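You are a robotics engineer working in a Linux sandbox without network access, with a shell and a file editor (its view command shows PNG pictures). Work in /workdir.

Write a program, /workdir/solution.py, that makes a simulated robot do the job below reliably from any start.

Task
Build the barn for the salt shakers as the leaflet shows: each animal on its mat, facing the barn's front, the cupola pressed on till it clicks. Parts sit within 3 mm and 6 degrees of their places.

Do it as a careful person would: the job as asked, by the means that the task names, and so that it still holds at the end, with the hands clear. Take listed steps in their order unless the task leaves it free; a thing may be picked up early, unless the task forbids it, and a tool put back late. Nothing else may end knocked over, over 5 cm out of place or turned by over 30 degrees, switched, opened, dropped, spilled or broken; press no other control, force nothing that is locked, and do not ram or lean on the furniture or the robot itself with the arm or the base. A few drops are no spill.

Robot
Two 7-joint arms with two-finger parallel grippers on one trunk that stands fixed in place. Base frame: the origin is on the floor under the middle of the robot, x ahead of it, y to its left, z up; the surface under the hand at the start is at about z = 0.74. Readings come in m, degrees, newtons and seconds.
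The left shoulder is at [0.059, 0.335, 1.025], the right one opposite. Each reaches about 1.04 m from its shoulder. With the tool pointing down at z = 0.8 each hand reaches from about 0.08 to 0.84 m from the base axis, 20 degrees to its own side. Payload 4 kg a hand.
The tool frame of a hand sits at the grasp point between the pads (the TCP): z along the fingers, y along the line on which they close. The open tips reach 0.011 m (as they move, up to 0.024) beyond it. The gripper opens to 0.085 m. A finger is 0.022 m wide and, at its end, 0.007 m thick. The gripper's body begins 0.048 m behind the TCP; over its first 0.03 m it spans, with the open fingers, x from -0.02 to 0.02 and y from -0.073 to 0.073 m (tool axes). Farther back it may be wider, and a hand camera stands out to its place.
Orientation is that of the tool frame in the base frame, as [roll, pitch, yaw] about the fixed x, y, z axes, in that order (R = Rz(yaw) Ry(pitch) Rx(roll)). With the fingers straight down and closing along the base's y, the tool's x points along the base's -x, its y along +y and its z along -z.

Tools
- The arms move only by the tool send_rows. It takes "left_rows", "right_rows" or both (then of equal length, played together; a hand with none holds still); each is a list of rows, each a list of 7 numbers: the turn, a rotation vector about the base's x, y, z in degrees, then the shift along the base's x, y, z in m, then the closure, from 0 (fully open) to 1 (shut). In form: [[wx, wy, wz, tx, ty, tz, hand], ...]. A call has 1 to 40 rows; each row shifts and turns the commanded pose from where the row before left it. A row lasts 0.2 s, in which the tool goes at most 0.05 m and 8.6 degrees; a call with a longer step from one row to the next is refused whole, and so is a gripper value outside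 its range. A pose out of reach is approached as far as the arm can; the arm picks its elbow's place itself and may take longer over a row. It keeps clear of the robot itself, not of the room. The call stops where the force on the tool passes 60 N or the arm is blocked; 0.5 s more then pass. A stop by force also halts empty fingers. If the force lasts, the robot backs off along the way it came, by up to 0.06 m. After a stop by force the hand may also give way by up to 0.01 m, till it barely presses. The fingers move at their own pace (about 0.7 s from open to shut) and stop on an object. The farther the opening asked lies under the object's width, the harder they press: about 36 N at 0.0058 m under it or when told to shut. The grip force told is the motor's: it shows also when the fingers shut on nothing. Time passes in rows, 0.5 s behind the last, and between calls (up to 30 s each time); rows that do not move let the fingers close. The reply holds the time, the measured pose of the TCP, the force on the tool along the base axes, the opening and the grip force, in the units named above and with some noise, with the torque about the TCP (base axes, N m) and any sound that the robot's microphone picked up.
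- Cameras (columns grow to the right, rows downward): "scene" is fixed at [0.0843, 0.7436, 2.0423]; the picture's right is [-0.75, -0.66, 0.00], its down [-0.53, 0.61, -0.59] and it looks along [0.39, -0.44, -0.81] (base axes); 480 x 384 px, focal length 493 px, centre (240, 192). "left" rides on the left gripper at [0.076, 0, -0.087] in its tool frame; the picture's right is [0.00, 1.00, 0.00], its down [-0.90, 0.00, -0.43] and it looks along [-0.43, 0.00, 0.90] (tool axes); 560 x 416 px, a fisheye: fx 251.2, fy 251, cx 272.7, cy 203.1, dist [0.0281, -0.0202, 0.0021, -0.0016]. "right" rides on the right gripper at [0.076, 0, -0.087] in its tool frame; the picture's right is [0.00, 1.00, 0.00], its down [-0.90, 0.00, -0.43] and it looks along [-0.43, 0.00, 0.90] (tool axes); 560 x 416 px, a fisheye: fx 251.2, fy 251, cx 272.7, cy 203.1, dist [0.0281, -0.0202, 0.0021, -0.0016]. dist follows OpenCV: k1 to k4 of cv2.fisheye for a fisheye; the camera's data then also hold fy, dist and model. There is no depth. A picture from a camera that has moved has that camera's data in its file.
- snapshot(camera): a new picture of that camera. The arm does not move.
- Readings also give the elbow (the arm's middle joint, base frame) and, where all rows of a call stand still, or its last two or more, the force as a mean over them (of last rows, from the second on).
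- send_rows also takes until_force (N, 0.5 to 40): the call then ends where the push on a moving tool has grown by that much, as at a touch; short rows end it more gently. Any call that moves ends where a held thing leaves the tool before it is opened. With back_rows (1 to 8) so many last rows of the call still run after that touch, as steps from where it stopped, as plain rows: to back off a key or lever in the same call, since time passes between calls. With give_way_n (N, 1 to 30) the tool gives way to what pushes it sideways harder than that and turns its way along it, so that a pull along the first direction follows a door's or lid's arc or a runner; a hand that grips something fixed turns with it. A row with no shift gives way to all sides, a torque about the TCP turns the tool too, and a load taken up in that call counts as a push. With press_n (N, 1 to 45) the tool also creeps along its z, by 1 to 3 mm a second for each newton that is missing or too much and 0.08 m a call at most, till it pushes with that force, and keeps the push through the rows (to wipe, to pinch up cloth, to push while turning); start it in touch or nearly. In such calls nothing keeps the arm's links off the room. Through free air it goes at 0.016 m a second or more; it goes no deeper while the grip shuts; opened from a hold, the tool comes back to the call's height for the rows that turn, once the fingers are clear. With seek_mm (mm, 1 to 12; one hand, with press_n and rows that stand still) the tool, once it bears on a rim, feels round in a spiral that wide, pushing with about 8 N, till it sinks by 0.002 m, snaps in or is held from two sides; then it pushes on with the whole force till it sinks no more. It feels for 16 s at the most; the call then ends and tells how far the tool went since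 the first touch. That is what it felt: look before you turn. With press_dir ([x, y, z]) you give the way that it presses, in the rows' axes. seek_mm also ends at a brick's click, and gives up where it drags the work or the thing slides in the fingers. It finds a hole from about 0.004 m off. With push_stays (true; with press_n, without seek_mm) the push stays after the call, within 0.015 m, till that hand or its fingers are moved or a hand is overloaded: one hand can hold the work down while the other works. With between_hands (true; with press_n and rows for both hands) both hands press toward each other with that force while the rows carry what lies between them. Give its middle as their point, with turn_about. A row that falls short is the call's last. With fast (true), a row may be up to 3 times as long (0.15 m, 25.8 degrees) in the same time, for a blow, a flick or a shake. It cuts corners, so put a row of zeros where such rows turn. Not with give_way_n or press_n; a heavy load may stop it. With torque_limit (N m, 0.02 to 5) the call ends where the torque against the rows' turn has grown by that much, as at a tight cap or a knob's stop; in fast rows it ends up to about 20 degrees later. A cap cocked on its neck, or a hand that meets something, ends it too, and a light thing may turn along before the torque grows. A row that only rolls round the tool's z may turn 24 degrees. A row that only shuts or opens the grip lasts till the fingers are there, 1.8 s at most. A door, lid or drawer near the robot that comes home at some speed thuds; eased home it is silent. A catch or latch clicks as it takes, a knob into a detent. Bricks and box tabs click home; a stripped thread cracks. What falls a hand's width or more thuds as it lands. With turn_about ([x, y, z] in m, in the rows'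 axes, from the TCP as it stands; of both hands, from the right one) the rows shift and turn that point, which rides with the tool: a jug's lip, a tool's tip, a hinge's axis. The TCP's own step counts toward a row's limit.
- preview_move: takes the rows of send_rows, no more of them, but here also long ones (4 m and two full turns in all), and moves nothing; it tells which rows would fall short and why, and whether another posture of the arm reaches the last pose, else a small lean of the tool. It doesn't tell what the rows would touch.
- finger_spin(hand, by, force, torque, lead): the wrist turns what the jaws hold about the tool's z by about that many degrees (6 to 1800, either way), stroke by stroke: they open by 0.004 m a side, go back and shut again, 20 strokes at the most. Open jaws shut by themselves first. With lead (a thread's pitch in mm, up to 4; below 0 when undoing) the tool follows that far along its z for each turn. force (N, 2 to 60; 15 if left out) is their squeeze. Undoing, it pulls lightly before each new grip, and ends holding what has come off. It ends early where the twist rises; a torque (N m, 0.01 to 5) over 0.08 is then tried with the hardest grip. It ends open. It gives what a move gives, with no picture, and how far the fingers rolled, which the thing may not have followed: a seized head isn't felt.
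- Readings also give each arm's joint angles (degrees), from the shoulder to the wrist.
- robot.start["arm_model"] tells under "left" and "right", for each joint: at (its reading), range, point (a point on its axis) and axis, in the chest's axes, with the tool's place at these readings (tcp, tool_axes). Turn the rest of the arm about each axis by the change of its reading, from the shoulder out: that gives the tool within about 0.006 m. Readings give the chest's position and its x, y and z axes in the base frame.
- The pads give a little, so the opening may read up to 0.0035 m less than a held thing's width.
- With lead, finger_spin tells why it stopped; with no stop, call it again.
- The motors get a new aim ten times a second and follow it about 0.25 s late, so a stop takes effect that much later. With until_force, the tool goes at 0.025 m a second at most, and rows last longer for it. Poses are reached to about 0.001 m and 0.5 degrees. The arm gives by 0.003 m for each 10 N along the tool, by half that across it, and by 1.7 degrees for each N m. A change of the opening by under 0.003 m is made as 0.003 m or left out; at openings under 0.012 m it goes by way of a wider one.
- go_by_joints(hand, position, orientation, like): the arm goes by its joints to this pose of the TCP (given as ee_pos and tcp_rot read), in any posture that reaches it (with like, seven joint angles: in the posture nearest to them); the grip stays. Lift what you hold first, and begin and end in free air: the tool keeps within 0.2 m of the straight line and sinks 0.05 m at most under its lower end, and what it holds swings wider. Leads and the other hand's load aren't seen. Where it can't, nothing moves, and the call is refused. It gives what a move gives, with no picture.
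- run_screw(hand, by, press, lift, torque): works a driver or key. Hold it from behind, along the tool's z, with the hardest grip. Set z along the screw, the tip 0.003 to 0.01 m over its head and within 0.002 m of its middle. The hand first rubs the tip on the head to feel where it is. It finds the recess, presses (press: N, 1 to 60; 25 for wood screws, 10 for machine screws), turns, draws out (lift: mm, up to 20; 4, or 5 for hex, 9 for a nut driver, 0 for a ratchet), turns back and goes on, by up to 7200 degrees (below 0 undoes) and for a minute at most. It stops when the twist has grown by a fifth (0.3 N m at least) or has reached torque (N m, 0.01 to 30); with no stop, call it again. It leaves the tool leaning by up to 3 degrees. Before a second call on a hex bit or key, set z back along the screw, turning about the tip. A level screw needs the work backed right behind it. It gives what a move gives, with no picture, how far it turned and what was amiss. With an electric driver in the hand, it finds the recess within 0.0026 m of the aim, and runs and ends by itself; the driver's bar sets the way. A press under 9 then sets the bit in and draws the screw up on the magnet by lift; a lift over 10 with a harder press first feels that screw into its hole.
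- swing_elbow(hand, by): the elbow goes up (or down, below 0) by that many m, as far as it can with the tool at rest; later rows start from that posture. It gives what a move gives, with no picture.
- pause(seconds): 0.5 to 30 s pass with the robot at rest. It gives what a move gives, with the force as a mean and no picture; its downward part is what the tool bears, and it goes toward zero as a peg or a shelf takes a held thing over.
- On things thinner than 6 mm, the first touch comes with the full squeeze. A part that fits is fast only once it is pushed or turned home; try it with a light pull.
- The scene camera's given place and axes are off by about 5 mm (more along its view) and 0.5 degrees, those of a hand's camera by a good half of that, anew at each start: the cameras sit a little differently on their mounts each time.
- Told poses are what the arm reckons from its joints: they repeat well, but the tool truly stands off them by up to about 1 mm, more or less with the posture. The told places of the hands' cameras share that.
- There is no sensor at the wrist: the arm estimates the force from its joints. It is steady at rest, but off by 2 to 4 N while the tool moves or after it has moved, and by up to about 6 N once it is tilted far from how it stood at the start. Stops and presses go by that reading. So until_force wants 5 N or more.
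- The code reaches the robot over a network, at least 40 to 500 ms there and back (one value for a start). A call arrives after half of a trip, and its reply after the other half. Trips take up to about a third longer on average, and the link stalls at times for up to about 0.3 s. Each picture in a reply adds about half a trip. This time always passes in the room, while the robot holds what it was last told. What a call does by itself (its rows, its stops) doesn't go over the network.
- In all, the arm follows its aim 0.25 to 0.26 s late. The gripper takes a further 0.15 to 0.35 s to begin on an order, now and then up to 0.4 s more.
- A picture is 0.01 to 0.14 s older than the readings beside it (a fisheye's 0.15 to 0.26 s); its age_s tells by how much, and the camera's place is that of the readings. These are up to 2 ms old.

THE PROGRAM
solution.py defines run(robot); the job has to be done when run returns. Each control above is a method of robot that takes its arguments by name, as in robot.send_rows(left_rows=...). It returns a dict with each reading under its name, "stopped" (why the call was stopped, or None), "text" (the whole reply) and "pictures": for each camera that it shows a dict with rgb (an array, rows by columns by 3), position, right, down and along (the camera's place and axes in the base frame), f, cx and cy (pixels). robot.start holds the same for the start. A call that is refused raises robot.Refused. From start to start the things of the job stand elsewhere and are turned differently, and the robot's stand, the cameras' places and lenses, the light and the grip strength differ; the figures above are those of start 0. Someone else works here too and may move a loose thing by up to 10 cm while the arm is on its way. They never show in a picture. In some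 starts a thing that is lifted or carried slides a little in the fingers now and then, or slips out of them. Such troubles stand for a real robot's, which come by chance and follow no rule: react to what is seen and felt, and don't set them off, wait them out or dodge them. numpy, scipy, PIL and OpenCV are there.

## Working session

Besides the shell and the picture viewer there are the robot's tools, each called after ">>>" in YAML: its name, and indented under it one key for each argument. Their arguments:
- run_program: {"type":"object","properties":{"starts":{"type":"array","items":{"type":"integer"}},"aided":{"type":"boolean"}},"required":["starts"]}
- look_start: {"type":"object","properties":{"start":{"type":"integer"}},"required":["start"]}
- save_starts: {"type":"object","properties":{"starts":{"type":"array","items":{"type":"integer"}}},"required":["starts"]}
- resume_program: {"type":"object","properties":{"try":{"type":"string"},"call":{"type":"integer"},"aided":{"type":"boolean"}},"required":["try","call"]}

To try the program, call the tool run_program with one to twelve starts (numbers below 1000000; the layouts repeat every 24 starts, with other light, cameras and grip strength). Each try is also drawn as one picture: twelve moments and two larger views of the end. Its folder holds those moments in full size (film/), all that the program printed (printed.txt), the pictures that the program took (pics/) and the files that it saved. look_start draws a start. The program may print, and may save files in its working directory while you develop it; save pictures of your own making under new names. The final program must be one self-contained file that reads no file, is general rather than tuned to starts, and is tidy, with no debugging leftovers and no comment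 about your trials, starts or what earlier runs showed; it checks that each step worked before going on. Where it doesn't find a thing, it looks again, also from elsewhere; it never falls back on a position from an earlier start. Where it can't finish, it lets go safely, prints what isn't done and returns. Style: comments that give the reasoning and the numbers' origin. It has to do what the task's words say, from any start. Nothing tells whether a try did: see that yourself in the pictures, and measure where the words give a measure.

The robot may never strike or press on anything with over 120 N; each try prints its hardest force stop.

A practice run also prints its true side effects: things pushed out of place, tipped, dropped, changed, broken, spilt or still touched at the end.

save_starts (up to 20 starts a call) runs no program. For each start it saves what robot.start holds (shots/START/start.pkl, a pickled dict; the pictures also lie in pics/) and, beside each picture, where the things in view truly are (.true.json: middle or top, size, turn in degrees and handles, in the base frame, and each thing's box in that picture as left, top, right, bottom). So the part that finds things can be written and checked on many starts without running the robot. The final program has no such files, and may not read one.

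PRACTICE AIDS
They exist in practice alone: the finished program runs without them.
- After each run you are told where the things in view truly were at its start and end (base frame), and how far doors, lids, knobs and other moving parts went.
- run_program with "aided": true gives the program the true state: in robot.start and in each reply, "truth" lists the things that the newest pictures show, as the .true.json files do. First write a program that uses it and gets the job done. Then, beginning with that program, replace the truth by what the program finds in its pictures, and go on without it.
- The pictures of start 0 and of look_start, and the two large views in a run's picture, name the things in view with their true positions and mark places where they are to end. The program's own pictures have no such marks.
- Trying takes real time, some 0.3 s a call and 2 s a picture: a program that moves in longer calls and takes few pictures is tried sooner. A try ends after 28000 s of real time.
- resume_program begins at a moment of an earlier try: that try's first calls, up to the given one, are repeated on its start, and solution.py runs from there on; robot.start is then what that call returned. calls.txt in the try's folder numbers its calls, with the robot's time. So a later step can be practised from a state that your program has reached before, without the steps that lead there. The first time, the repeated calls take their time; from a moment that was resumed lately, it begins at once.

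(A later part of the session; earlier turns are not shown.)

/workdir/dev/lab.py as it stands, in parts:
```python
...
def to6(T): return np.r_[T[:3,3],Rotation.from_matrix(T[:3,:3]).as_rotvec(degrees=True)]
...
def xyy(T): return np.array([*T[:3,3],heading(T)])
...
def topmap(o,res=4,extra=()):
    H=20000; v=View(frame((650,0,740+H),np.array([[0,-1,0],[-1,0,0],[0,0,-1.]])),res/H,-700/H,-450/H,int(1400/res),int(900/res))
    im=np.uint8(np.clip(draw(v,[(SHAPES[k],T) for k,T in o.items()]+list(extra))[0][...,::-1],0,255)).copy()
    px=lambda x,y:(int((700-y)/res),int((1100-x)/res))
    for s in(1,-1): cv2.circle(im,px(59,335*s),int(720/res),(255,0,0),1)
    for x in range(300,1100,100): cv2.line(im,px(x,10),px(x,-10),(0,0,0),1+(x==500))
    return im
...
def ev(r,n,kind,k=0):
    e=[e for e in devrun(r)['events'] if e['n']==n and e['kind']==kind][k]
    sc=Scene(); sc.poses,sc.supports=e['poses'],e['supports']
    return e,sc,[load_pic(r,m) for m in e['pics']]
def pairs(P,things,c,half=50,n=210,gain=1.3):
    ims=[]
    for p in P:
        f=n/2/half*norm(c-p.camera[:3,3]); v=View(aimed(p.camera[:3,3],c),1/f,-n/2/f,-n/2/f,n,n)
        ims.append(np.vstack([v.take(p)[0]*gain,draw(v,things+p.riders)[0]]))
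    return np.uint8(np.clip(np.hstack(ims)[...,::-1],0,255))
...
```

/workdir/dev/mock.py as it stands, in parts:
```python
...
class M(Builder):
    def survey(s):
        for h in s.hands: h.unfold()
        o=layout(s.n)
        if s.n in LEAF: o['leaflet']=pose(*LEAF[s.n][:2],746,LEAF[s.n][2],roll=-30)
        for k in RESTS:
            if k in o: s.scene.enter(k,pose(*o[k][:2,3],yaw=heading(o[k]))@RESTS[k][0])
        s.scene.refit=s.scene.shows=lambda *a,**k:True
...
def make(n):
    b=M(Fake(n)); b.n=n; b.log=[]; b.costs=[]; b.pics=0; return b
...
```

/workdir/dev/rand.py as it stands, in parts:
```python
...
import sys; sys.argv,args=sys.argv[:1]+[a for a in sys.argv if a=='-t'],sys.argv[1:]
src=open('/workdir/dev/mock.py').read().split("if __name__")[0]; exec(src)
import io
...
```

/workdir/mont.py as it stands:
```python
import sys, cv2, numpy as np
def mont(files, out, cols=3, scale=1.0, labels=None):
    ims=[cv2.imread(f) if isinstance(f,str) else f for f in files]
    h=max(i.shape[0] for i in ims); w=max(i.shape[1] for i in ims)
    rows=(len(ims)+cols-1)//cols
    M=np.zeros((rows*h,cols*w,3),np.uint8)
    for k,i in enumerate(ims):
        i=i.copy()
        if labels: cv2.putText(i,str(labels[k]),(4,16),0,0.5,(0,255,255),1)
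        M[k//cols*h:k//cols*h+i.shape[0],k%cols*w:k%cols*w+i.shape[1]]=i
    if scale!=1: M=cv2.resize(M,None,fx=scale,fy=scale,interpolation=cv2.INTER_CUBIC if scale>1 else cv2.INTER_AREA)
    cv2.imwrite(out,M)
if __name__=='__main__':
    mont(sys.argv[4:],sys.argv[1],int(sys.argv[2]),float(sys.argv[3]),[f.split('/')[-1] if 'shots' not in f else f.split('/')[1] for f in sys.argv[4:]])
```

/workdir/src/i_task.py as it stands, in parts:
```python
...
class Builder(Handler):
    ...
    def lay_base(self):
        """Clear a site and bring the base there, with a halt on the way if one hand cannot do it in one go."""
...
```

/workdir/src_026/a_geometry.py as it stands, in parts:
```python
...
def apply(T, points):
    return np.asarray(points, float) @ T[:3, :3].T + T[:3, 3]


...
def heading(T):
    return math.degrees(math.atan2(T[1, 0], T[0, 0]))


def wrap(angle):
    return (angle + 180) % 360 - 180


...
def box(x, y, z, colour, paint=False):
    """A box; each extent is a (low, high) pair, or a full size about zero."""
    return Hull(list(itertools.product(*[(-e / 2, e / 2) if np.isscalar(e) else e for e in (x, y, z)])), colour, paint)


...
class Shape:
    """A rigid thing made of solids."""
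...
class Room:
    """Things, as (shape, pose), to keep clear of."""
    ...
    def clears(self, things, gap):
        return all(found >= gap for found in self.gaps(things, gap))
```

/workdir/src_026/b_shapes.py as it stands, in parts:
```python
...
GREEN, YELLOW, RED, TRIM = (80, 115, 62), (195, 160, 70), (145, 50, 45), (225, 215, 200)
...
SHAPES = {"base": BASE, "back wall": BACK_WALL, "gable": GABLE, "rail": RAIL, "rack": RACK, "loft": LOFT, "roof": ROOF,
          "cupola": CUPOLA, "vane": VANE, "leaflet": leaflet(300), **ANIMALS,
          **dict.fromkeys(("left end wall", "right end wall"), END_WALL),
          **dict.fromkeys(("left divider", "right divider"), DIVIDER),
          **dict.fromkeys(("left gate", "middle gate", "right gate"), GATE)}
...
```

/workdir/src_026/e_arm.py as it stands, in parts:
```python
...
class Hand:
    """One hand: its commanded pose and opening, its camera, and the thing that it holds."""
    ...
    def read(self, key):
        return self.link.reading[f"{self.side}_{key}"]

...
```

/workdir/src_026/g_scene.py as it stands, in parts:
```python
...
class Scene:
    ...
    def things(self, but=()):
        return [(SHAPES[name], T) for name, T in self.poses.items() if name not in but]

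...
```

```bash
cd /workdir; sed -n 120,200p dev/lab.py; cat build.py; ls dev; cat dev/devlog.py 2>/dev/null | head -150
```

```text
def triang(obs):
    A=np.zeros((3,3)); b=np.zeros(3)
    for p,u,v in obs: d=pix_ray(p,u,v); P=np.eye(3)-np.outer(d,d); A+=P; b+=P@p.camera[:3,3]
    return np.linalg.solve(A,b)
def planar(p,T,w,h,res=0.25,step=10):
    "picture of the x-z plane of T"
    u=(np.arange(int(w/res))+.5)*res-w/2; v=h-(np.arange(int(h/res))+.5)*res
    P=np.dstack(np.broadcast_arrays(u[None],0*u[None],v[:,None])); U,V,ins=p.pixels(apply(inv(p.camera)@T,P))
    im=np.uint8(np.clip(255*(np.maximum(cv2.remap(p.rgb,U,V,cv2.INTER_CUBIC),0)/255)**.8,0,255))[...,::-1].copy()
    for x in range(-int(w/2/step)*step,int(w/2)+1,step):
        for z in range(0,h,step): cv2.drawMarker(im,(int((x+w/2)/res),int((h-z)/res)),(255,255,0),cv2.MARKER_CROSS,5 if x%50 or z%50 else 13,1)
    return im
def layout(n):
    o=pickle.load(open(f'/workdir/dev/layouts/{n}.pkl','rb'))
    if n==2: o['vane']=pose(721,290,746.2,-114)@pose(0,8,roll=100)
    if n in(3,4,8,16): del o['leaflet']
    o['loft'][2,3]=740+LOFT_THICK
    for k,v in RACK_PLACES.items(): o[k]=o['rack']@pose(*v)
    return o
def topmap(o,res=4,extra=()):
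    H=20000; v=View(frame((650,0,740+H),np.array([[0,-1,0],[-1,0,0],[0,0,-1.]])),res/H,-700/H,-450/H,int(1400/res),int(900/res))
    im=np.uint8(np.clip(draw(v,[(SHAPES[k],T) for k,T in o.items()]+list(extra))[0][...,::-1],0,255)).copy()
    px=lambda x,y:(int((700-y)/res),int((1100-x)/res))
    for s in(1,-1): cv2.circle(im,px(59,335*s),int(720/res),(255,0,0),1)
    for x in range(300,1100,100): cv2.line(im,px(x,10),px(x,-10),(0,0,0),1+(x==500))
    return im
def mosaic(pics,res=4,z=740):
    X,Y=np.meshgrid(1250-res*np.arange(int(1150/res)),850-res*np.arange(int(1700/res)),indexing='ij'); P=np.dstack([X,Y,0*X+z]); out=np.zeros((*X.shape,3),np.float32); best=np.full(X.shape,1e9)
    for p in pics:
        L=apply(inv(p.camera),P); u,v,ins=p.pixels(L); d=np.linalg.norm(L,axis=2)+400*((v>225)&(abs(u-273)>40)|(v>330)); m=ins&(d<best)
        out[m]=cv2.remap(p.rgb,u,v,cv2.INTER_LINEAR)[m]; best[m]=d[m]
    im=np.uint8(np.clip(out[...,::-1],0,255)).copy()
    for x in range(200,1300,100):
        for y in range(-800,900,100): cv2.circle(im,(int((850-y)/res),int((1250-x)/res)),1+(x==500 or y==0),(255,255,0),-1)
    return im
def devrun(r): return pickle.load(open(f'/workdir/runs/{r}/dev.pkl','rb'))
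def load_pic(r,meta):
    (n,side),cam,tool,w,op,ow=meta; f=picfile(r,n); assert side in f
    d=json.load(open(f[:-3]+'json')); d['rgb']=cv2.imread(f)[...,::-1]
    p=Picture(d,cam,[(gripper(round(w)),tool),(gripper(round(ow)),op),(WRIST,op)]); p.n=(n,side); return p
def event(r,kind,name,k=0):
    e=[e for e in devrun(r)['events'] if e['kind']==kind and e['name']==name][k]
    sc=Scene(); sc.poses,sc.supports=e['poses'],e['supports']
    return e,sc,[load_pic(r,m) for m in e['pics']]

def picfile(r,n):
    calls=[int(l.split()[0]) for l in open(f'/workdir/runs/{r}/calls.txt') if 'snapshot' in l]
    fs=sorted((f for f in glob.glob(f'/workdir/runs/{r}/pics/*.png') if '/000_' not in f),key=lambda f:int(os.path.basename(f).split('_')[0]))
    return dict(zip(calls[::-1],fs[::-1]))[n]
def run_fit(src,names,runs,kinds=('measure',),maxpics=16,rounds=2,iters=2,freedom=(2,2,2,1.5,1.5,1.5),pick=None):
    "refit a shape's parameters on the pictures of measure events"
    sn=Snip(src); pics=[];poses=[];others=[]
    for r in runs:
        for e in devrun(r)['events']:
            if e['kind'] in kinds and e['name'] in names and (pick is None or pick(e)):
                sc=Scene(); sc.poses,sc.supports=e['poses'],e['supports']
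                for m in e['pics']: pics.append(load_pic(r,m)); poses.append(e['T']); others.append(sc.things([e['name']]))
    idx=np.linspace(0,len(pics)-1,min(maxpics,len(pics))).round().astype(int); pics,poses,others=([a[i] for i in idx] for a in (pics,poses,others))
    for _ in range(rounds):
        poses=[fit(sn.make(),T,[p],o,freedom=freedom,levels=(3,1.7,1)).pose for p,T,o in zip(pics,poses,others)]
        views=[auto_view(p,sn.make(),T) for p,T in zip(pics,poses)]
        sd=snip_fit(sn,pics,poses,views,others=others,iters=iters,times=1)
    print(sn.text(sn.p,1)); print(sd)
    return sn,pics,poses,others
def ev(r,n,kind,k=0):
    e=[e for e in devrun(r)['events'] if e['n']==n and e['kind']==kind][k]
    sc=Scene(); sc.poses,sc.supports=e['poses'],e['supports']
    return e,sc,[load_pic(r,m) for m in e['pics']]
def pairs(P,things,c,half=50,n=210,gain=1.3):
    ims=[]
    for p in P:
        f=n/2/half*norm(c-p.camera[:3,3]); v=View(aimed(p.camera[:3,3],c),1/f,-n/2/f,-n/2/f,n,n)
        ims.append(np.vstack([v.take(p)[0]*gain,draw(v,things+p.riders)[0]]))
    return np.uint8(np.clip(np.hstack(ims)[...,::-1],0,255))
def builder(r,key,k=0):
    "a Builder in the state of a checkpoint, without a robot"
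    c=devrun(r)['ckpt']; st=pickle.loads([v for kk,v in c.items() if kk[1]==key][k])
    class R: start={f'{s}_{k}':v for s in('left','right') for k,v in {'ee_pos':[.4,.4,1.1],'tcp_rot':[180,0,180],'width':.085,'joint angles':[0]*7}.items()}
    b=Builder(R); b.scene.__dict__.update(st['scene']); b.__dict__.update(st['own'])
    for h,d in zip(b.hands,st['hands']): h.__dict__.update(d); h.grasp=h.grasp and Grasp(*h.grasp)
    return b
"python build.py [dev [stop=NAME] [test=NAME] [resume=RUN:KEY[:k]]]"
import sys,glob,pickle,base64
s=''.join(open(f).read() for f in sorted(glob.glob('/workdir/src/*.py')))
a=dict(x.split('=') for x in sys.argv[2:])
if sys.argv[1:2]==['dev']:
    o=open('/workdir/dev/overlay.py').read()
    if 'stop' in a: o=o.replace('_STOP = None','_STOP = %r'%a['stop'])
    if 'drops' in a: o=o.replace('_DROPS = None','_DROPS = '+a['drops'])
    if 'test' in a: o=o.replace('_TEST = None','_TEST = %r'%open('/workdir/dev/test_%s.py'%a['test']).read())
    if 'resume' in a:
        run,key,*k=a['resume'].split(':'); c=pickle.load(open(f'/workdir/runs/{run}/dev.pkl','rb'))['ckpt']
        item=[i for i in c.items() if i[0][1]==key][int(k[0]) if k else 0]; print('resume at call',item[0][0])
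        o=o.replace('_RESUME = None','_RESUME = %r'%base64.b64encode(pickle.dumps(item)).decode())
    s+=o
open('/workdir/solution.py','w').write(s); compile(s,'solution.py','exec'); print(len(s.splitlines()),'lines')
bench.py
brief.py
c15l.npy
c15r.npy
calib.pkl
cam.py
data.py
ed.py
fail.py
fit_animal.py
gp.pkl
grip0.py
jitter.py
lab.py
layouts
mock.py
overlay.py
posture.py
pres.py
rand.py
s_cow.out
s_cow.txt
s_cupola.out
s_cupola.txt
s_hen.out
s_hen.txt
s_loft.out
s_loft.txt
s_owl.out
s_owl.txt
s_pig.out
s_pig.txt
s_rabbit.out
s_rabbit.txt
s_rack.txt
s_roof.out
s_roof.txt
s_vane.out
s_vane.txt
seeds.py
slides.py
stocks.py
survey_test.py
test_draw.py
test_vane.py
trace.py
x1.py
x2.py
x3.py
x4.py
x5.py
xlib.py
```

```bash
cd /workdir; cat > t.py <<'E'
exec(open('dev/lab.py').read())
rows=[]
for r,n,name in (('026_start94',307,'gable'),('026_start94',318,'gable'),('026_start96',390,'owl'),('026_start96',436,'owl')):
    e,sc,P=ev(r,n,'measure')
    T=e['T']; c=apply(T,SHAPES[name].middle)
    rows.append(pairs(P,[(SHAPES[name],T)]+sc.things([name]),c,half=150 if name=='gable' else 70,n=300))
    print(e.keys())
cv2.imwrite('v/a.png',np.vstack([np.hstack(rows[:2]),np.hstack(rows[2:])]))
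E
python t.py
```

```text
dict_keys(['kind', 'name', 'T', 'n', 'pics', 'poses', 'supports', 'loads'])
dict_keys(['kind', 'name', 'T', 'n', 'pics', 'poses', 'supports', 'loads'])
dict_keys(['kind', 'name', 'T', 'n', 'pics', 'poses', 'supports', 'loads'])Traceback (most recent call last):
  File "/workdir/t.py", line 4, in <module>
    e,sc,P=ev(r,n,'measure')
           ~~^^^^^^^^^^^^^^^
  File "<string>", line 187, in ev
  File "<string>", line 157, in load_pic
  File "<string>", line 168, in picfile
KeyError: 436
```

View /workdir/v/a.png

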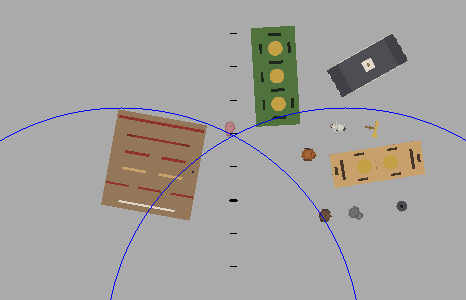

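```bash
cd /workdir; cat > t.py <<'E'
exec(open('dev/lab.py').read())
rows=[]
for r,n,name in (('026_start94',307,'gable'),('026_start94',318,'gable'),('026_start96',390,'owl'),('026_start96',402,'owl')):
    e,sc,P=ev(r,n,'measure')
    T=e['T']; c=apply(T,SHAPES[name].middle)
    rows.append(pairs(P,[(SHAPES[name],T)]+sc.things([name]),c,half=150 if name=='gable' else 70,n=300))
cv2.imwrite('v/a.png',np.vstack([np.hstack(rows[:2]),np.hstack(rows[2:])]))
E
python t.py
```

```text
(no output)
```

View /workdir/v/a.png

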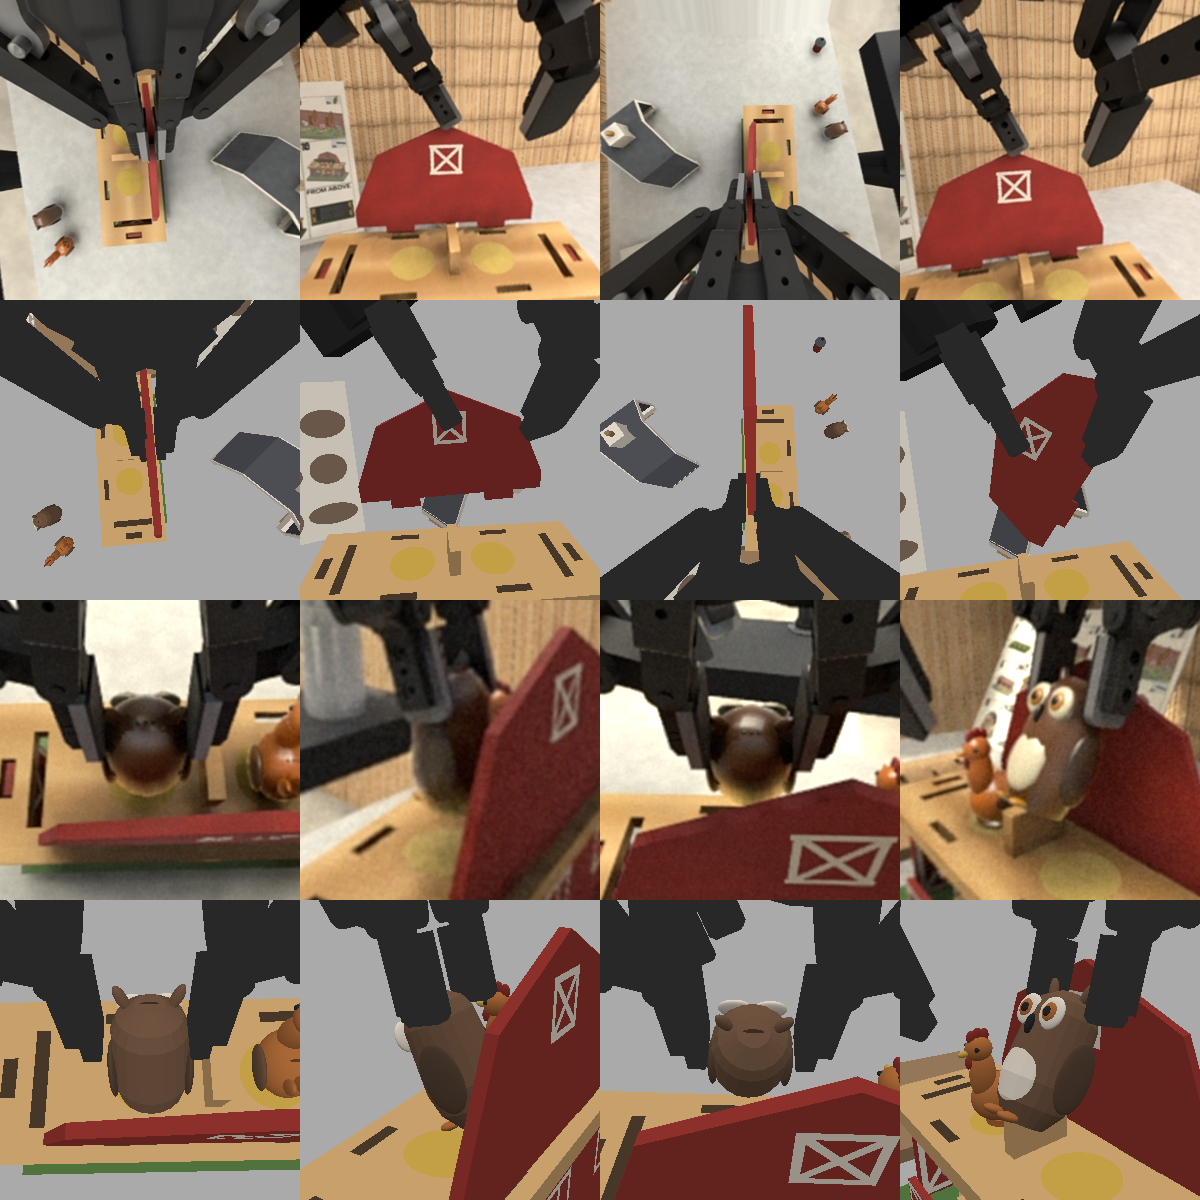

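```bash
cd /workdir; awk '$1>=111 && $1<=126' runs/026_start101/log.txt | cut -c1-200; cat > t.py <<'E'
exec(open('dev/lab.py').read())
rows=[]
for r,n,name in (('026_start101',117,'base'),('026_start101',125,'base')):
    e,sc,P=ev(r,n,'measure')
    T=e['T']; c=apply(T,SHAPES[name].middle); print(to6(T))
    rows.append(pairs(P,[(SHAPES[name],T)]+sc.things([name]),c,half=220,n=300))
im=cv2.resize(topmap({**sc.poses,'base':T},res=2.5),None,fx=1,fy=1)
out=np.hstack(rows)
pad=np.zeros((im.shape[0],out.shape[1],3),np.uint8); pad[:,:im.shape[1]]=im
f=cv2.imread(sorted(glob.glob('runs/026_start101/film/*'))[-1]); f=cv2.resize(f,(int(f.shape[1]*im.shape[0]/f.shape[0]),im.shape[0])); pad[:,600:600+f.shape[1]]=f
cv2.imwrite('v/a.png',np.vstack([out,pad]))
E
python t.py
```

```text
 111  310.9    . l 5 {'until_force': 20} [780.3 -24.1 787.1] F [-0.5  0.9 -5.7] w74.0 q [  24   71   13   37  -32   56 -132] 
 112  319.3    . l 38  [484.3  70.4 936.5] F [ 0.2 -1.  -4.3] w74.0 q [ 24  49  -6  57  -4  97 -19] 
 113  320.8    . l 4  [483.3  71.1 939.2] F [ 0.2  0.4 -4.8] w74.0 q [ 24  48  -6  58  -3  96 -19] 
 114  327.5    . l 30 {'until_force': 7} [483.3  71.6 799.9] F [ 1.1 -0.1 -5.1] w74.0 q [ 24  57  -6  67  -3  79 -17] 
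 115  331.6    . r 15  [ 404.3 -164.7  944. ] F [-1.1 -1.  -3.9] w85.3 q [ 39   7   7 124  14  34 -45] 
 117  331.6 measure base views [117, 116] p0.73 shift [ 1.4  1.  -0.4 -0.5 -0.1 -0. ] rel 
 118  336.7    . l 4  [482.3  72.4 800.6] F [ 0.9  0.1 -4.9] w74.0 q [ 24  56  -6  67  -3  79 -17] 
 119  338.2    . l 4  [482.6  73.2 798. ] F [ 0.9 -0.6 -5.6] w74.0 q [ 24  56  -5  68  -3  78 -17] 
 120  341.1    . l 12 {'until_force': 8} [482.9  72.8 776.6] F [ 1.4  0.4 -1.7] w74.0 q [ 24  58  -6  69  -3  75 -16] stopped in row 11 (left hand): the force on the tool changed by as much as was ask
 120  341.1 lower False above 4.2
 121  343.6    . l 9  [482.7  72.6 798.3] F [ 0.   0.  -6.2] w74.0 q [ 24  56  -5  68  -3  78 -17] 
 122  345.9    . l 8  [482.4  73.2 822.8] F [ 0.1 -0.2 -5.8] w74.0 q [ 24  54  -6  67  -3  81 -17] 
 123  347.8    . l 6 {'until_force': 7} [483.1  73.3 798.4] F [ 0.  -1.1 -5.3] w74.0 q [ 24  56  -5  68  -3  78 -17] 
 125  347.8 measure base views [125, 124] p0.73 shift [ 0.2 -0.5 -0.2  4.   0.1 -0. ] rel 
 125  347.8 !! lay_base the base has swung so far in the fingers that they would knock something
 125  347.8 !!!!! RECOVER base the base has swung so far in the fingers that they would knock something
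 126  353.2    . r pause  [ 404.4 -164.7  944. ] F [-1.  -1.  -4.3] w85.3 q [ 39   7   7 124  14  34 -45] 
[ 470.84  -11.21  787.83   -0.12   -0.13 -100.07]
[ 470.11   -9.48  785.86    3.17   -3.67 -100.1 ]
```

View /workdir/v/a.png

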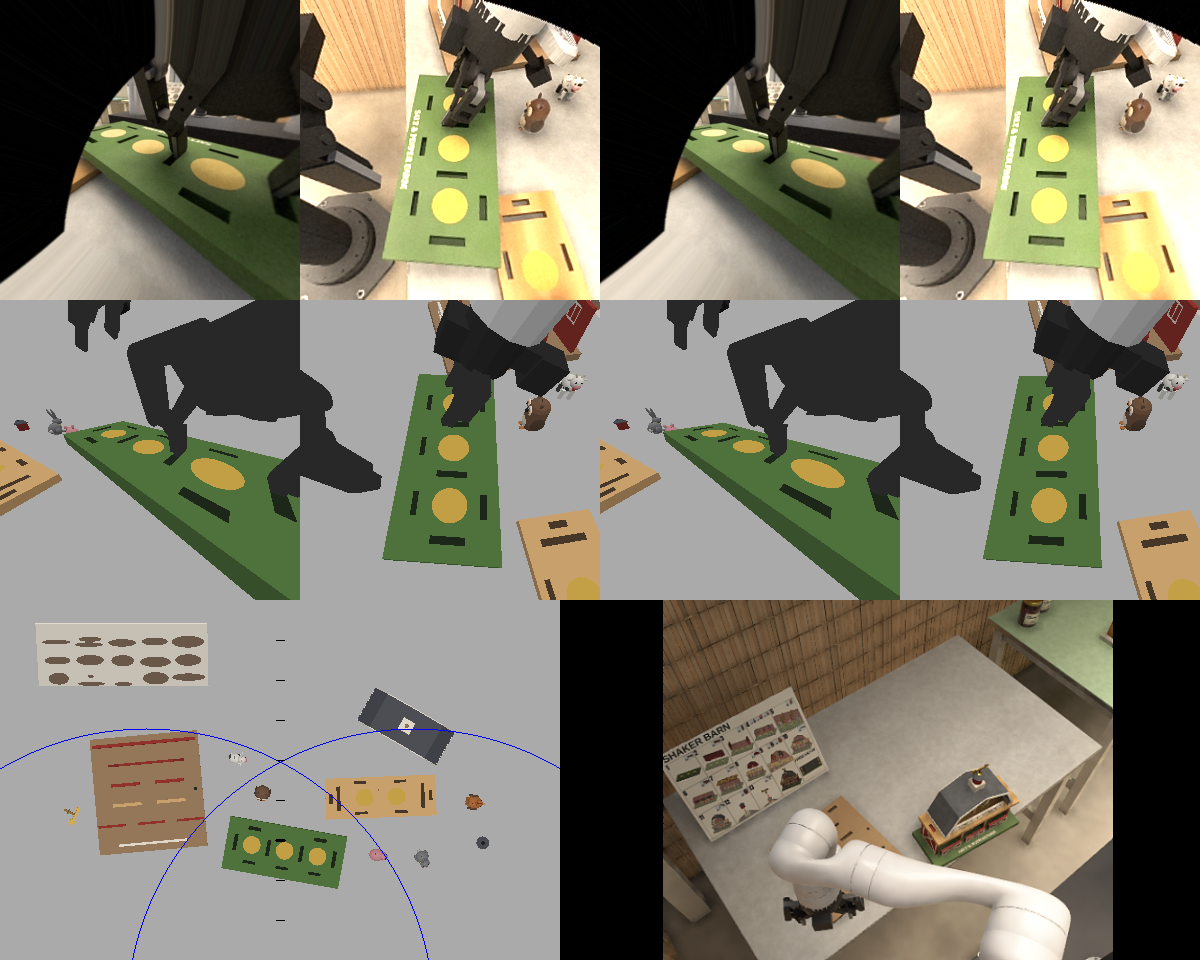

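```bash
cd /workdir; cat dev/mock.py; cat src/a_geometry.py | sed -n 50,259p
```

```text
"kinematic mock with perfect vision: tests the planning alone. usage: python dev/mock.py layouts..."
exec(open('/workdir/dev/lab.py').read())
import traceback
class Fake:
    class Refused(Exception): pass
    def __init__(s,n):
        st=pickle.load(open(f'/workdir/shots/{n}/start.pkl','rb')); s.start={k:v for k,v in st.items() if k!='pictures'}; s.r=dict(s.start); s.T={}; s.t=0; s.calls=0; s.w={}
        for h in('left','right'): s.T[h]=pose(*np.array(st[h+'_ee_pos'])*1000,*st[h+'_tcp_rot'][::-1])
    def upd(s,h):
        T=s.T[h]; s.r=dict(s.r); s.r[h+'_ee_pos']=T[:3,3]/1000; s.r[h+'_tcp_rot']=Rotation.from_matrix(T[:3,:3]).as_euler('xyz',degrees=True)
        s.r[h+'_joint angles']=Arm(h).joints(T)
    def pause(s,seconds): return s.r
    def go_by_joints(s,hand,position,orientation,like):
        s.T[hand]=pose(*np.array(position)*1000,*orientation[::-1]); s.upd(hand); s.r['stopped']=None; s.r['text']=''; return s.r
    def send_rows(s,left_rows=None,right_rows=None,until_force=None,**kw):
        h='left' if left_rows else 'right'; s.calls+=1; s.t+=0.7
        for r in left_rows or right_rows:
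            assert norm(r[3:6])<=0.05 and norm(r[:3])<=8.6,r
            s.T[h]=frame(s.T[h][:3,3]+np.array(r[3:6])*1000,spin(r[:3])@s.T[h][:3,:3]); s.t+=max(.2,norm(r[3:6])/.025 if until_force else 0)
        s.upd(h); s.r[h+'_width']=s.w.get(h,0)/1000 if r[6]==1 else OPEN*(1-r[6])/1000; s.r['stopped']=None; s.r['text']='heard: snap'
        if r[6]<1: s.w[h]=0
        return s.r
TB='-t' in sys.argv
class Pic:
    def __init__(s,cam): s.camera=cam; s.riders=[]
class M(Builder):
    def survey(s):
        for h in s.hands: h.unfold()
        o=layout(s.n)
        if s.n in LEAF: o['leaflet']=pose(*LEAF[s.n][:2],746,LEAF[s.n][2],roll=-30)
        for k in RESTS:
            if k in o: s.scene.enter(k,pose(*o[k][:2,3],yaw=heading(o[k]))@RESTS[k][0])
        s.scene.refit=s.scene.shows=lambda *a,**k:True
    def picture(s,hand,shot=None): s.pics+=1; return Pic(hand.pose@hand.mount)
    def measure(s,name,guesses,pictures,*a):
        if len(pictures)<2: s.log.append('ONEVIEW')
        return 0.9,guesses[0]
    def lower(s,hand,tool,support): hand.feel(between(hand.aim,tool,2,2)); return True
    def grip(s,name,where,hand,grasp,way):
        old=hand.feel; oo=hand.open_to
        def open_to(w): s.link.robot.w[hand.side]=(grasp.settled or grasp).width; oo(w)
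        hand.open_to=open_to
        if grasp.felt:
            g=where()@grasp.tool; up=where()[:3,:3]@grasp.up; hand.feel=lambda path,force=7:old([T for T in path if (T-g)[:3,3]@up>=-.5],force)
        super().grip(name,where,hand,grasp,way); hand.__dict__.pop('feel',None); del hand.open_to; s.way=way
    def recover(s,e):
        if TB: traceback.print_exception(e)
        s.nrec=getattr(s,'nrec',0)+1; s.log.append('RECOVER %s: %s'%(s.job,e))
        if s.nrec<int(os.environ.get('REC',0)): return super().recover(e)
        pickle.dump((s.scene.__dict__|dict(refit=None,shows=None),[(h.aim,h.load,h.grasp and tuple(h.grasp),h.width) for h in s.hands]),open(f'/workdir/v/fail{s.n}.pkl','wb')); raise RuntimeError('%s: %s'%(s.job,e))
    def carry(s,name,goals,support=None,plan=None):
        start=s.scene.poses[name]; t=time.time(); room=s.scene.room([name]); super().carry(name,goals,support,plan); p=s.errand.plan; g=goals()[p.goal]
        q=p.then or p; w1=access(name,start,p.grasp,room); w2=access(name,g,q.grasp,room); tip=lambda p:apply(p.grasp.tool,(0,0,tip_reach(p.grasp.width))).round()
        lean=lambda T,p:angle((T@p.grasp.tool)[:3,2],(0,0,-1))
        s.log.append('%-14s %s tip%s w%.0f lean %2.0f/%2.0f ease %.1f/%.1f margin %.1f/%.1f cost %.1f to %s'%(name,p.hand.side[0],tip(p),p.grasp.width,lean(start,p),lean(g,q),p.hand.arm.ease(start@p.grasp.tool),q.hand.arm.ease(g@q.grasp.tool),w1.margin,w2.margin,p.cost,xyy(g).round()))
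        if p.then: s.log.append('   RELAY tip%s at %s leans %.0f/%.0f ease %.1f/%.1f margin %.1f'%(tip(q),p.meeting[:3,3].round(),lean(p.meeting,p),lean(p.meeting,q),*(x.hand.arm.ease(p.meeting@x.grasp.tool) for x in (p,q)),s.way.margin))
        s.costs.append((round(p.cost,1),name+'*'*bool(p.then)))
LEAF={0:(790,440,-80),12:(795,437,-93),1:(900,360,-90),3:(790,400,-90),4:(850,400,-85),8:(760,500,-90),16:(748,400,-87)}
def make(n):
    b=M(Fake(n)); b.n=n; b.log=[]; b.costs=[]; b.pics=0; return b
if __name__=='__main__':
  V='-v' in sys.argv; import io
  for n in [int(a) for a in sys.argv[1:] if a[0]!='-']:
    b=make(n); f=b.link.robot; t=time.time(); res='OK'
    try:
        with contextlib.redirect_stdout(io.StringIO()): b.build()
    except RuntimeError as e: res='FAIL %s'%e
    except Exception: res=traceback.format_exc()
    if V: print('\n'.join(b.log))
    print(n,res,'base',xyy(b.scene.poses.get('base',I4)).round(),'moves',len(b.costs),'oneview',b.log.count('ONEVIEW'),'sim %.0fs calls %d pics %d cpu %.0fs'%(f.t,f.calls,b.pics,time.time()-t),[(float(c),k) for c,k in sorted(b.costs)[-3:] if c>2],flush=True)
    pickle.dump(b.scene.poses,open(f'/workdir/v/end{n}.pkl','wb'))


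def turn_between(A, B):
    """The rotation vector, in the outer axes, that turns pose A into pose B."""
    return Rotation.from_matrix(B[:3, :3] @ A[:3, :3].T).as_rotvec(degrees=True)


def apart(A, B):
    """Distance and angle between two poses."""
    return norm(B[:3, 3] - A[:3, 3]), norm(turn_between(A, B))


def within(A, B, distance, turn):
    return bool(np.all(np.less(apart(A, B), (distance, turn))))


def heading(T):
    return math.degrees(math.atan2(T[1, 0], T[0, 0]))


def wrap(angle):
    return (angle + 180) % 360 - 180


def norm(v):
    return float(np.linalg.norm(v))


def unit(v):
    return np.asarray(v, float) / norm(v)


def angle(u, v):
    return math.degrees(math.acos(min(max(unit(u) @ unit(v), -1), 1)))


def bounds(things):
    """The low and the high corner of the box round some (shape, pose) things."""
    points = np.concatenate([apply(T, shape.skin(12)) for shape, T in things])
    return points.min(0), points.max(0)


def between(A, B, step, turn):
    """Poses from after A up to B on the straight way, at most a step and a turn apart."""
    count = max(1, *np.ceil(np.divide(apart(A, B), (step, turn))))
    shift, rotvec = B[:3, 3] - A[:3, 3], turn_between(A, B)
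    return [frame(A[:3, 3] + t * shift, spin(t * rotvec) @ A[:3, :3]) for t in np.arange(1, count + 1) / count]


class Hull:
    """A convex solid with flat faces. As paint it only recolours what it encloses."""

    def __init__(self, points, colour, paint=False):
        hull = ConvexHull(points)
        planes = np.unique(hull.equations.round(5), axis=0)
        self.normals, self.offsets = planes[:, :3], -planes[:, 3]
        self.corners = hull.points[hull.vertices]
        self.triangles = hull.points[hull.simplices]
        self.colour, self.paint = np.float32(colour), paint

    def outside(self, points):
        """How far the points are outside (a lower bound); negative inside."""
        return (self.normals @ points.T - self.offsets[:, None]).max(0)

    def skin(self, step):
        """Points all over the surface, about a step apart."""
        points = []
        for a, b, c in self.triangles:
            n = int(max(norm(b - a), norm(c - a), norm(c - b)) / step) + 1
            i, j = np.tril_indices(n + 1)
            points.append(a + np.outer(i, b - a) / n + np.outer(j, c - b) / n)
        return np.concatenate(points)

    def cast(self, eye, x, y):
        """Inverse depth (0 for a miss) and normal of what the rays (x, y, 1) of a
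        pinhole at the pose `eye` hit. A plane's inverse depth is linear in x and y."""
        gaps = self.offsets - self.normals @ eye[:3, 3]
        front = gaps < 0
        if not front.any():
            return None
        k = np.float32(self.normals @ eye[:3, :3] / np.where(gaps == 0, 1e-6, gaps)[:, None])[:, :, None, None]
        planes = k[:, 0] * x + (k[:, 1] * y + k[:, 2])
        entries = planes[front]
        near = entries.min(0)
        hit = near > planes[~front].max(0, initial=0)
        return near * hit, lambda where: self.normals[front][entries[:, where].argmin(0)]


class Egg:
    """An ellipsoid, turned about its centre by roll, pitch and yaw."""

    def __init__(self, centre, radii, colour, roll=0, pitch=0, yaw=0, paint=False):
        self.centre, self.radii = np.array(centre, float), np.array(radii, float)
        self.axes = pose(yaw=yaw, pitch=pitch, roll=roll)[:3, :3]
        self.squash = (self.axes / self.radii).T        # maps it onto the unit ball
        self.corners = self.centre + np.array(list(itertools.product(*zip(-self.radii, self.radii)))) @ self.axes.T
        self.colour, self.paint = np.float32(colour), paint

    def outside(self, points):
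        q = (points - self.centre) @ self.squash.T
        size = np.linalg.norm(q, axis=-1) + 1e-9
        return size * (size - 1) / (np.linalg.norm(q / self.radii, axis=-1) + 1e-9)

    def skin(self, step):
        n = int(13 * (self.radii.max() / step) ** 2) + 12
        z = np.linspace(-1, 1, n)
        turn, r = 2.39996 * np.arange(n), np.sqrt(1 - z * z)       # the golden angle spreads them evenly
        return self.centre + (np.c_[r * np.cos(turn), r * np.sin(turn), z] * self.radii) @ self.axes.T

    def cast(self, eye, x, y):
        start = self.squash @ (eye[:3, 3] - self.centre)
        far = start @ start - 1
        if far <= 0:
            return None
        rays = [m[0] * x + (m[1] * y + m[2]) for m in self.squash @ eye[:3, :3]]
        along = -sum(s * r for s, r in zip(start, rays))
        root = along * along - far * sum(r * r for r in rays)
        near = np.float32((along + np.sqrt(np.abs(root))) / far * ((root > 0) & (along > 0)))

        def normal(where):
            n = (start + np.stack([r[where] for r in rays], -1) / near[where][:, None]) @ self.squash
            return n / np.linalg.norm(n, axis=1, keepdims=True)
        return near, normal


def box(x, y, z, colour, paint=False):
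    """A box; each extent is a (low, high) pair, or a full size about zero."""
    return Hull(list(itertools.product(*[(-e / 2, e / 2) if np.isscalar(e) else e for e in (x, y, z)])), colour, paint)


def around(middle, size):
    return middle - size / 2, middle + size / 2


def plate(outline, thickness, colour, paint=False):
    """An (x, z) outline given a thickness along y."""
    sides = (-thickness / 2, thickness / 2) if np.isscalar(thickness) else thickness
    return Hull([(x, y, z) for x, z in outline for y in sides], colour, paint)


def mirrored(outline):
    return list(outline) + [(-x, z) for x, z in outline]


def lathe(profile, colour, x=0, y=0, sides=24, paint=False):
    """A round solid about an upright axis, from (radius, z) pairs."""
    turns = np.arange(sides) * 2 * np.pi / sides
    grow = 2 / (1 + math.cos(math.pi / sides))      # so that the polygon has the circle's mean width
    return Hull([(x + grow * r * math.cos(a), y + grow * r * math.sin(a), z) for r, z in profile for a in turns],
                colour, paint)


class Shape:
    """A rigid thing made of solids."""

    def __init__(self, *solids, shaded=True):
        self.solids, self.shaded = solids, shaded
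        self.matter = [s for s in solids if not s.paint]
        corners = np.concatenate([s.corners for s in self.matter])
        self.low, self.high = corners.min(0), corners.max(0)
        self.corners = np.array(list(itertools.product(*zip(self.low, self.high))))
        self.middle, self.radius = (self.low + self.high) / 2, norm(self.high - self.low) / 2
        self.lows, self.highs = (np.array([end(s.corners, axis=0) for s in self.matter]) for end in (np.min, np.max))
        self.skins = {}

    def outside(self, points):
        return np.min([s.outside(points) for s in self.matter], axis=0)

    def nearest(self, points, limit):
        """The least distance of any of the points, if that is under the limit."""
        far = max(limit, 0)
        for axis in (2, 1, 0):
            points = points[np.abs(points[:, axis] - self.middle[axis]) < self.high[axis] - self.middle[axis] + far]
            if not len(points):
                return limit
        near = np.all((self.lows < points.max(0) + far) & (self.highs > points.min(0) - far), axis=1)
        return min((self.matter[index].outside(points).min() for index in np.flatnonzero(near)), default=limit)

    def skin(self, step):
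        """Points all over the surface. The corners come first, so that thinning out keeps them."""
        if step not in self.skins:
            points = np.concatenate([s.corners for s in self.matter] + [s.skin(step) for s in self.matter])
            points = points[np.abs(self.outside(points)) < 0.5]
            self.skins[step] = points[np.unique(np.round(points / (0.6 * step)), axis=0, return_index=True)[1]]
        return self.skins[step]


class Room:
    """Things, as (shape, pose), to keep clear of."""

    def __init__(self, things):
        self.things = [(shape, inv(T)) for shape, T in things]
        corners = np.array([apply(T, shape.corners) for shape, T in things]).reshape(-1, 8, 3)
        self.low, self.high = corners.min(1), corners.max(1)

    def gaps(self, things, limit):
        """The distance, up to a limit, of each pair that may be nearer than that; below 0 where they overlap."""
        far = max(limit, 0)
        for shape, T in things:
            corners = apply(T, shape.corners)
            for index in np.flatnonzero(np.all((self.low < corners.max(0) + far) & (self.high > corners.min(0) - far), axis=1)):
                other, back = self.things[index]
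                skin = shape.skin(12 if limit >= 15 else max(2.5, round(shape.radius / 25)))
                yield other.nearest(apply(back @ T, skin), limit)

    def gap(self, things, limit):
        return min([limit, *self.gaps(things, limit)])

    def clears(self, things, gap):
        return all(found >= gap for found in self.gaps(things, gap))
```

```bash
cd /workdir; cat > dev/basepath.py <<'E'
"how high and over what the base travels. usage: python dev/basepath.py layouts..."
import sys
_a=sys.argv[1:]; sys.argv=sys.argv[:1]
exec(open('/workdir/dev/mock.py').read().split("if __name__")[0])
import io
def go(n):
    b=make(n); paths=[]; t=time.time()
    old=Hand.send
    def send(h,path,**o):
        if h.load=='base': paths.extend((T@h.held,dict(b.scene.poses)) for T in path)
        return old(h,path,**o)
    Hand.send=send
    try:
        b.survey(); o=dict(b.scene.poses); b.lay_base()
    except Exception as e: print(n,'FAIL',repr(e)); return None
    finally: Hand.send=old
    under=set(); risk=0; length=0
    for (T,poses),(U,_) in zip(paths,paths[1:]):
        col=Room([(Shape(box(296,132,(-400,0),RED)),T)]); u={k for k,P in poses.items() if not col.clears([(SHAPES[k],P)],0)}; under|=u
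    hs=[T[2,3]-760 for T,_ in paths] or [0]; turn=sum(abs(wrap(heading(U)-heading(T))) for (T,_),(U,_) in zip(paths,paths[1:]))
    print('%2d from %s to %s edge %.0f moves %s high %.0f turn %.0f cpu %.0f over %s'%(n,xyy(o['base'])[[0,1,3]].round(),xyy(b.scene.poses['base'])[[0,1,3]].round(),b.scene.extent[0][0],
        ','.join(k for _,k in b.costs),max(hs),turn,time.time()-t,sorted(under)),flush=True)
    im=topmap(b.scene.poses,res=4)
    px=lambda p:(int((700-p[1])/4),int((1100-p[0])/4))
    for T,_ in paths[::3]: cv2.polylines(im,[np.int32([px(p) for p in apply(T,[(-148,-66,0),(148,-66,0),(148,66,0),(-148,66,0)])])],True,(255,255,255) if T[2,3]<795 else (0,255,255) if T[2,3]<835 else (0,0,255),1)
    cv2.line(im,px((b.scene.extent[0][0],-600)),px((b.scene.extent[0][0],600)),(0,0,0),1)
    cv2.putText(im,str(n),(5,20),0,.6,(0,0,0),2); cv2.imwrite(f'/workdir/v/bp{n}.png',im)
for n in _a: go(int(n))
E
(python dev/basepath.py $(seq 0 11) > v/bp_a.txt &  python dev/basepath.py $(seq 12 23) > v/bp_b.txt; wait); cat v/bp_a.txt v/bp_b.txt
python - <<'E'
import cv2,numpy as np
ims=[cv2.imread(f'/workdir/v/bp{n}.png')[25:205,20:330] for n in range(24)]
cv2.imwrite('/workdir/v/a.png',np.vstack([np.hstack(ims[i:i+4]) for i in range(0,24,4)]))
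E
```

```text
 0 from [678.  -3. 152.] to [590.  35. -80.] edge 393 moves cow,vane,base high 91 turn 128 cpu 7 over ['vane']
 1 from [811.   0. -22.] to [ 570.  -10. -120.] edge 420 moves cow,pig,owl,base high 193 turn 262 cpu 80 over ['back wall', 'gable', 'leaflet', 'middle gate', 'pig', 'rack', 'rail', 'right divider', 'right end wall', 'right gate']
 2 from [ 799. -107.  -37.] to [590. -55. -90.] edge 405 moves cow,pig,base high 143 turn 307 cpu 6 over ['leaflet', 'rack']
 3 from [761. -14.  40.] to [ 590.   35. -100.] edge 317 moves cow,vane,base high 116 turn 140 cpu 6 over []
 4 from [872. -88. 127.] to [590. -55. -80.] edge 420 moves cow,owl,vane,base,base high 116 turn 153 cpu 9 over ['cow']
 5 from [846.  23.  34.] to [ 470.  -10. -100.] edge 426 moves cow,pig,hen,owl,base high 146 turn 134 cpu 9 over ['cow', 'loft', 'owl']
 6 from [701. -37. 178.] to [610. -40. -90.] edge 383 moves vane,base high 116 turn 92 cpu 5 over ['owl']
 7 from [718.  27.  97.] to [570.  35. -90.] edge 379 moves pig,base high 141 turn 173 cpu 4 over ['owl']
 8 from [560.  73. -92.] to [560.  73. -92.] edge 333 moves  high 0 turn 0 cpu 2 over []
 9 from [ 731.  -60. -179.] to [530.   5. -90.] edge 439 moves cow,pig,owl,base high 41 turn 89 cpu 7 over ['vane']
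10 from [ 758. -120. -147.] to [610. -85. -90.] edge 436 moves pig,base high 66 turn 57 cpu 4 over []
11 from [668. -65.   3.] to [550. -25. -90.] edge 318 moves pig,owl,base high 141 turn 93 cpu 6 over ['roof']
12 from [777.  68.  -5.] to [570.  80. -90.] edge 383 moves cow,owl,vane,base high 141 turn 85 cpu 37 over ['roof']
13 from [ 690.   60. -176.] to [ 570.    5. -100.] edge 382 moves pig,owl,base high 41 turn 76 cpu 6 over []
14 from [746. -60.  -9.] to [610. -25. -90.] edge 441 moves cow,vane,base high 91 turn 81 cpu 5 over []
15 from [560. -45. -84.] to [560. -45. -84.] edge 350 moves  high 0 turn 0 cpu 2 over []
16 from [500.  50. -91.] to [ 490.   50. -100.] edge 288 moves base high 66 turn 9 cpu 2 over []
17 from [ 687. -128. -176.] to [610. -70. -90.] edge 388 moves cow,base high 166 turn 86 cpu 4 over ['leaflet', 'owl']
18 from [ 739. -158.  -16.] to [ 610. -100.  -80.] edge 329 moves cow,base high 91 turn 64 cpu 3 over []
19 from [816. -71.  77.] to [610. -25. -90.] edge 434 moves hen,vane,base,base high 116 turn 173 cpu 6 over ['cow', 'owl', 'pig']
20 from [702. -51.  -1.] to [ 470.  -25. -110.] edge 371 moves cow,pig,hen,owl,base high 142 turn 251 cpu 7 over ['back wall', 'loft', 'owl', 'rack', 'vane']
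21 from [621. -20. -13.] to [550. -25. -90.] edge 280 moves base high 91 turn 77 cpu 2 over []
22 from [573. -79. -97.] to [573. -79. -97.] edge 342 moves  high 0 turn 0 cpu 2 over []
23 from [ 840. -134.  180.] to [ 590. -100.  -90.] edge 428 moves pig,hen,vane,base high 241 turn 90 cpu 6 over []
```

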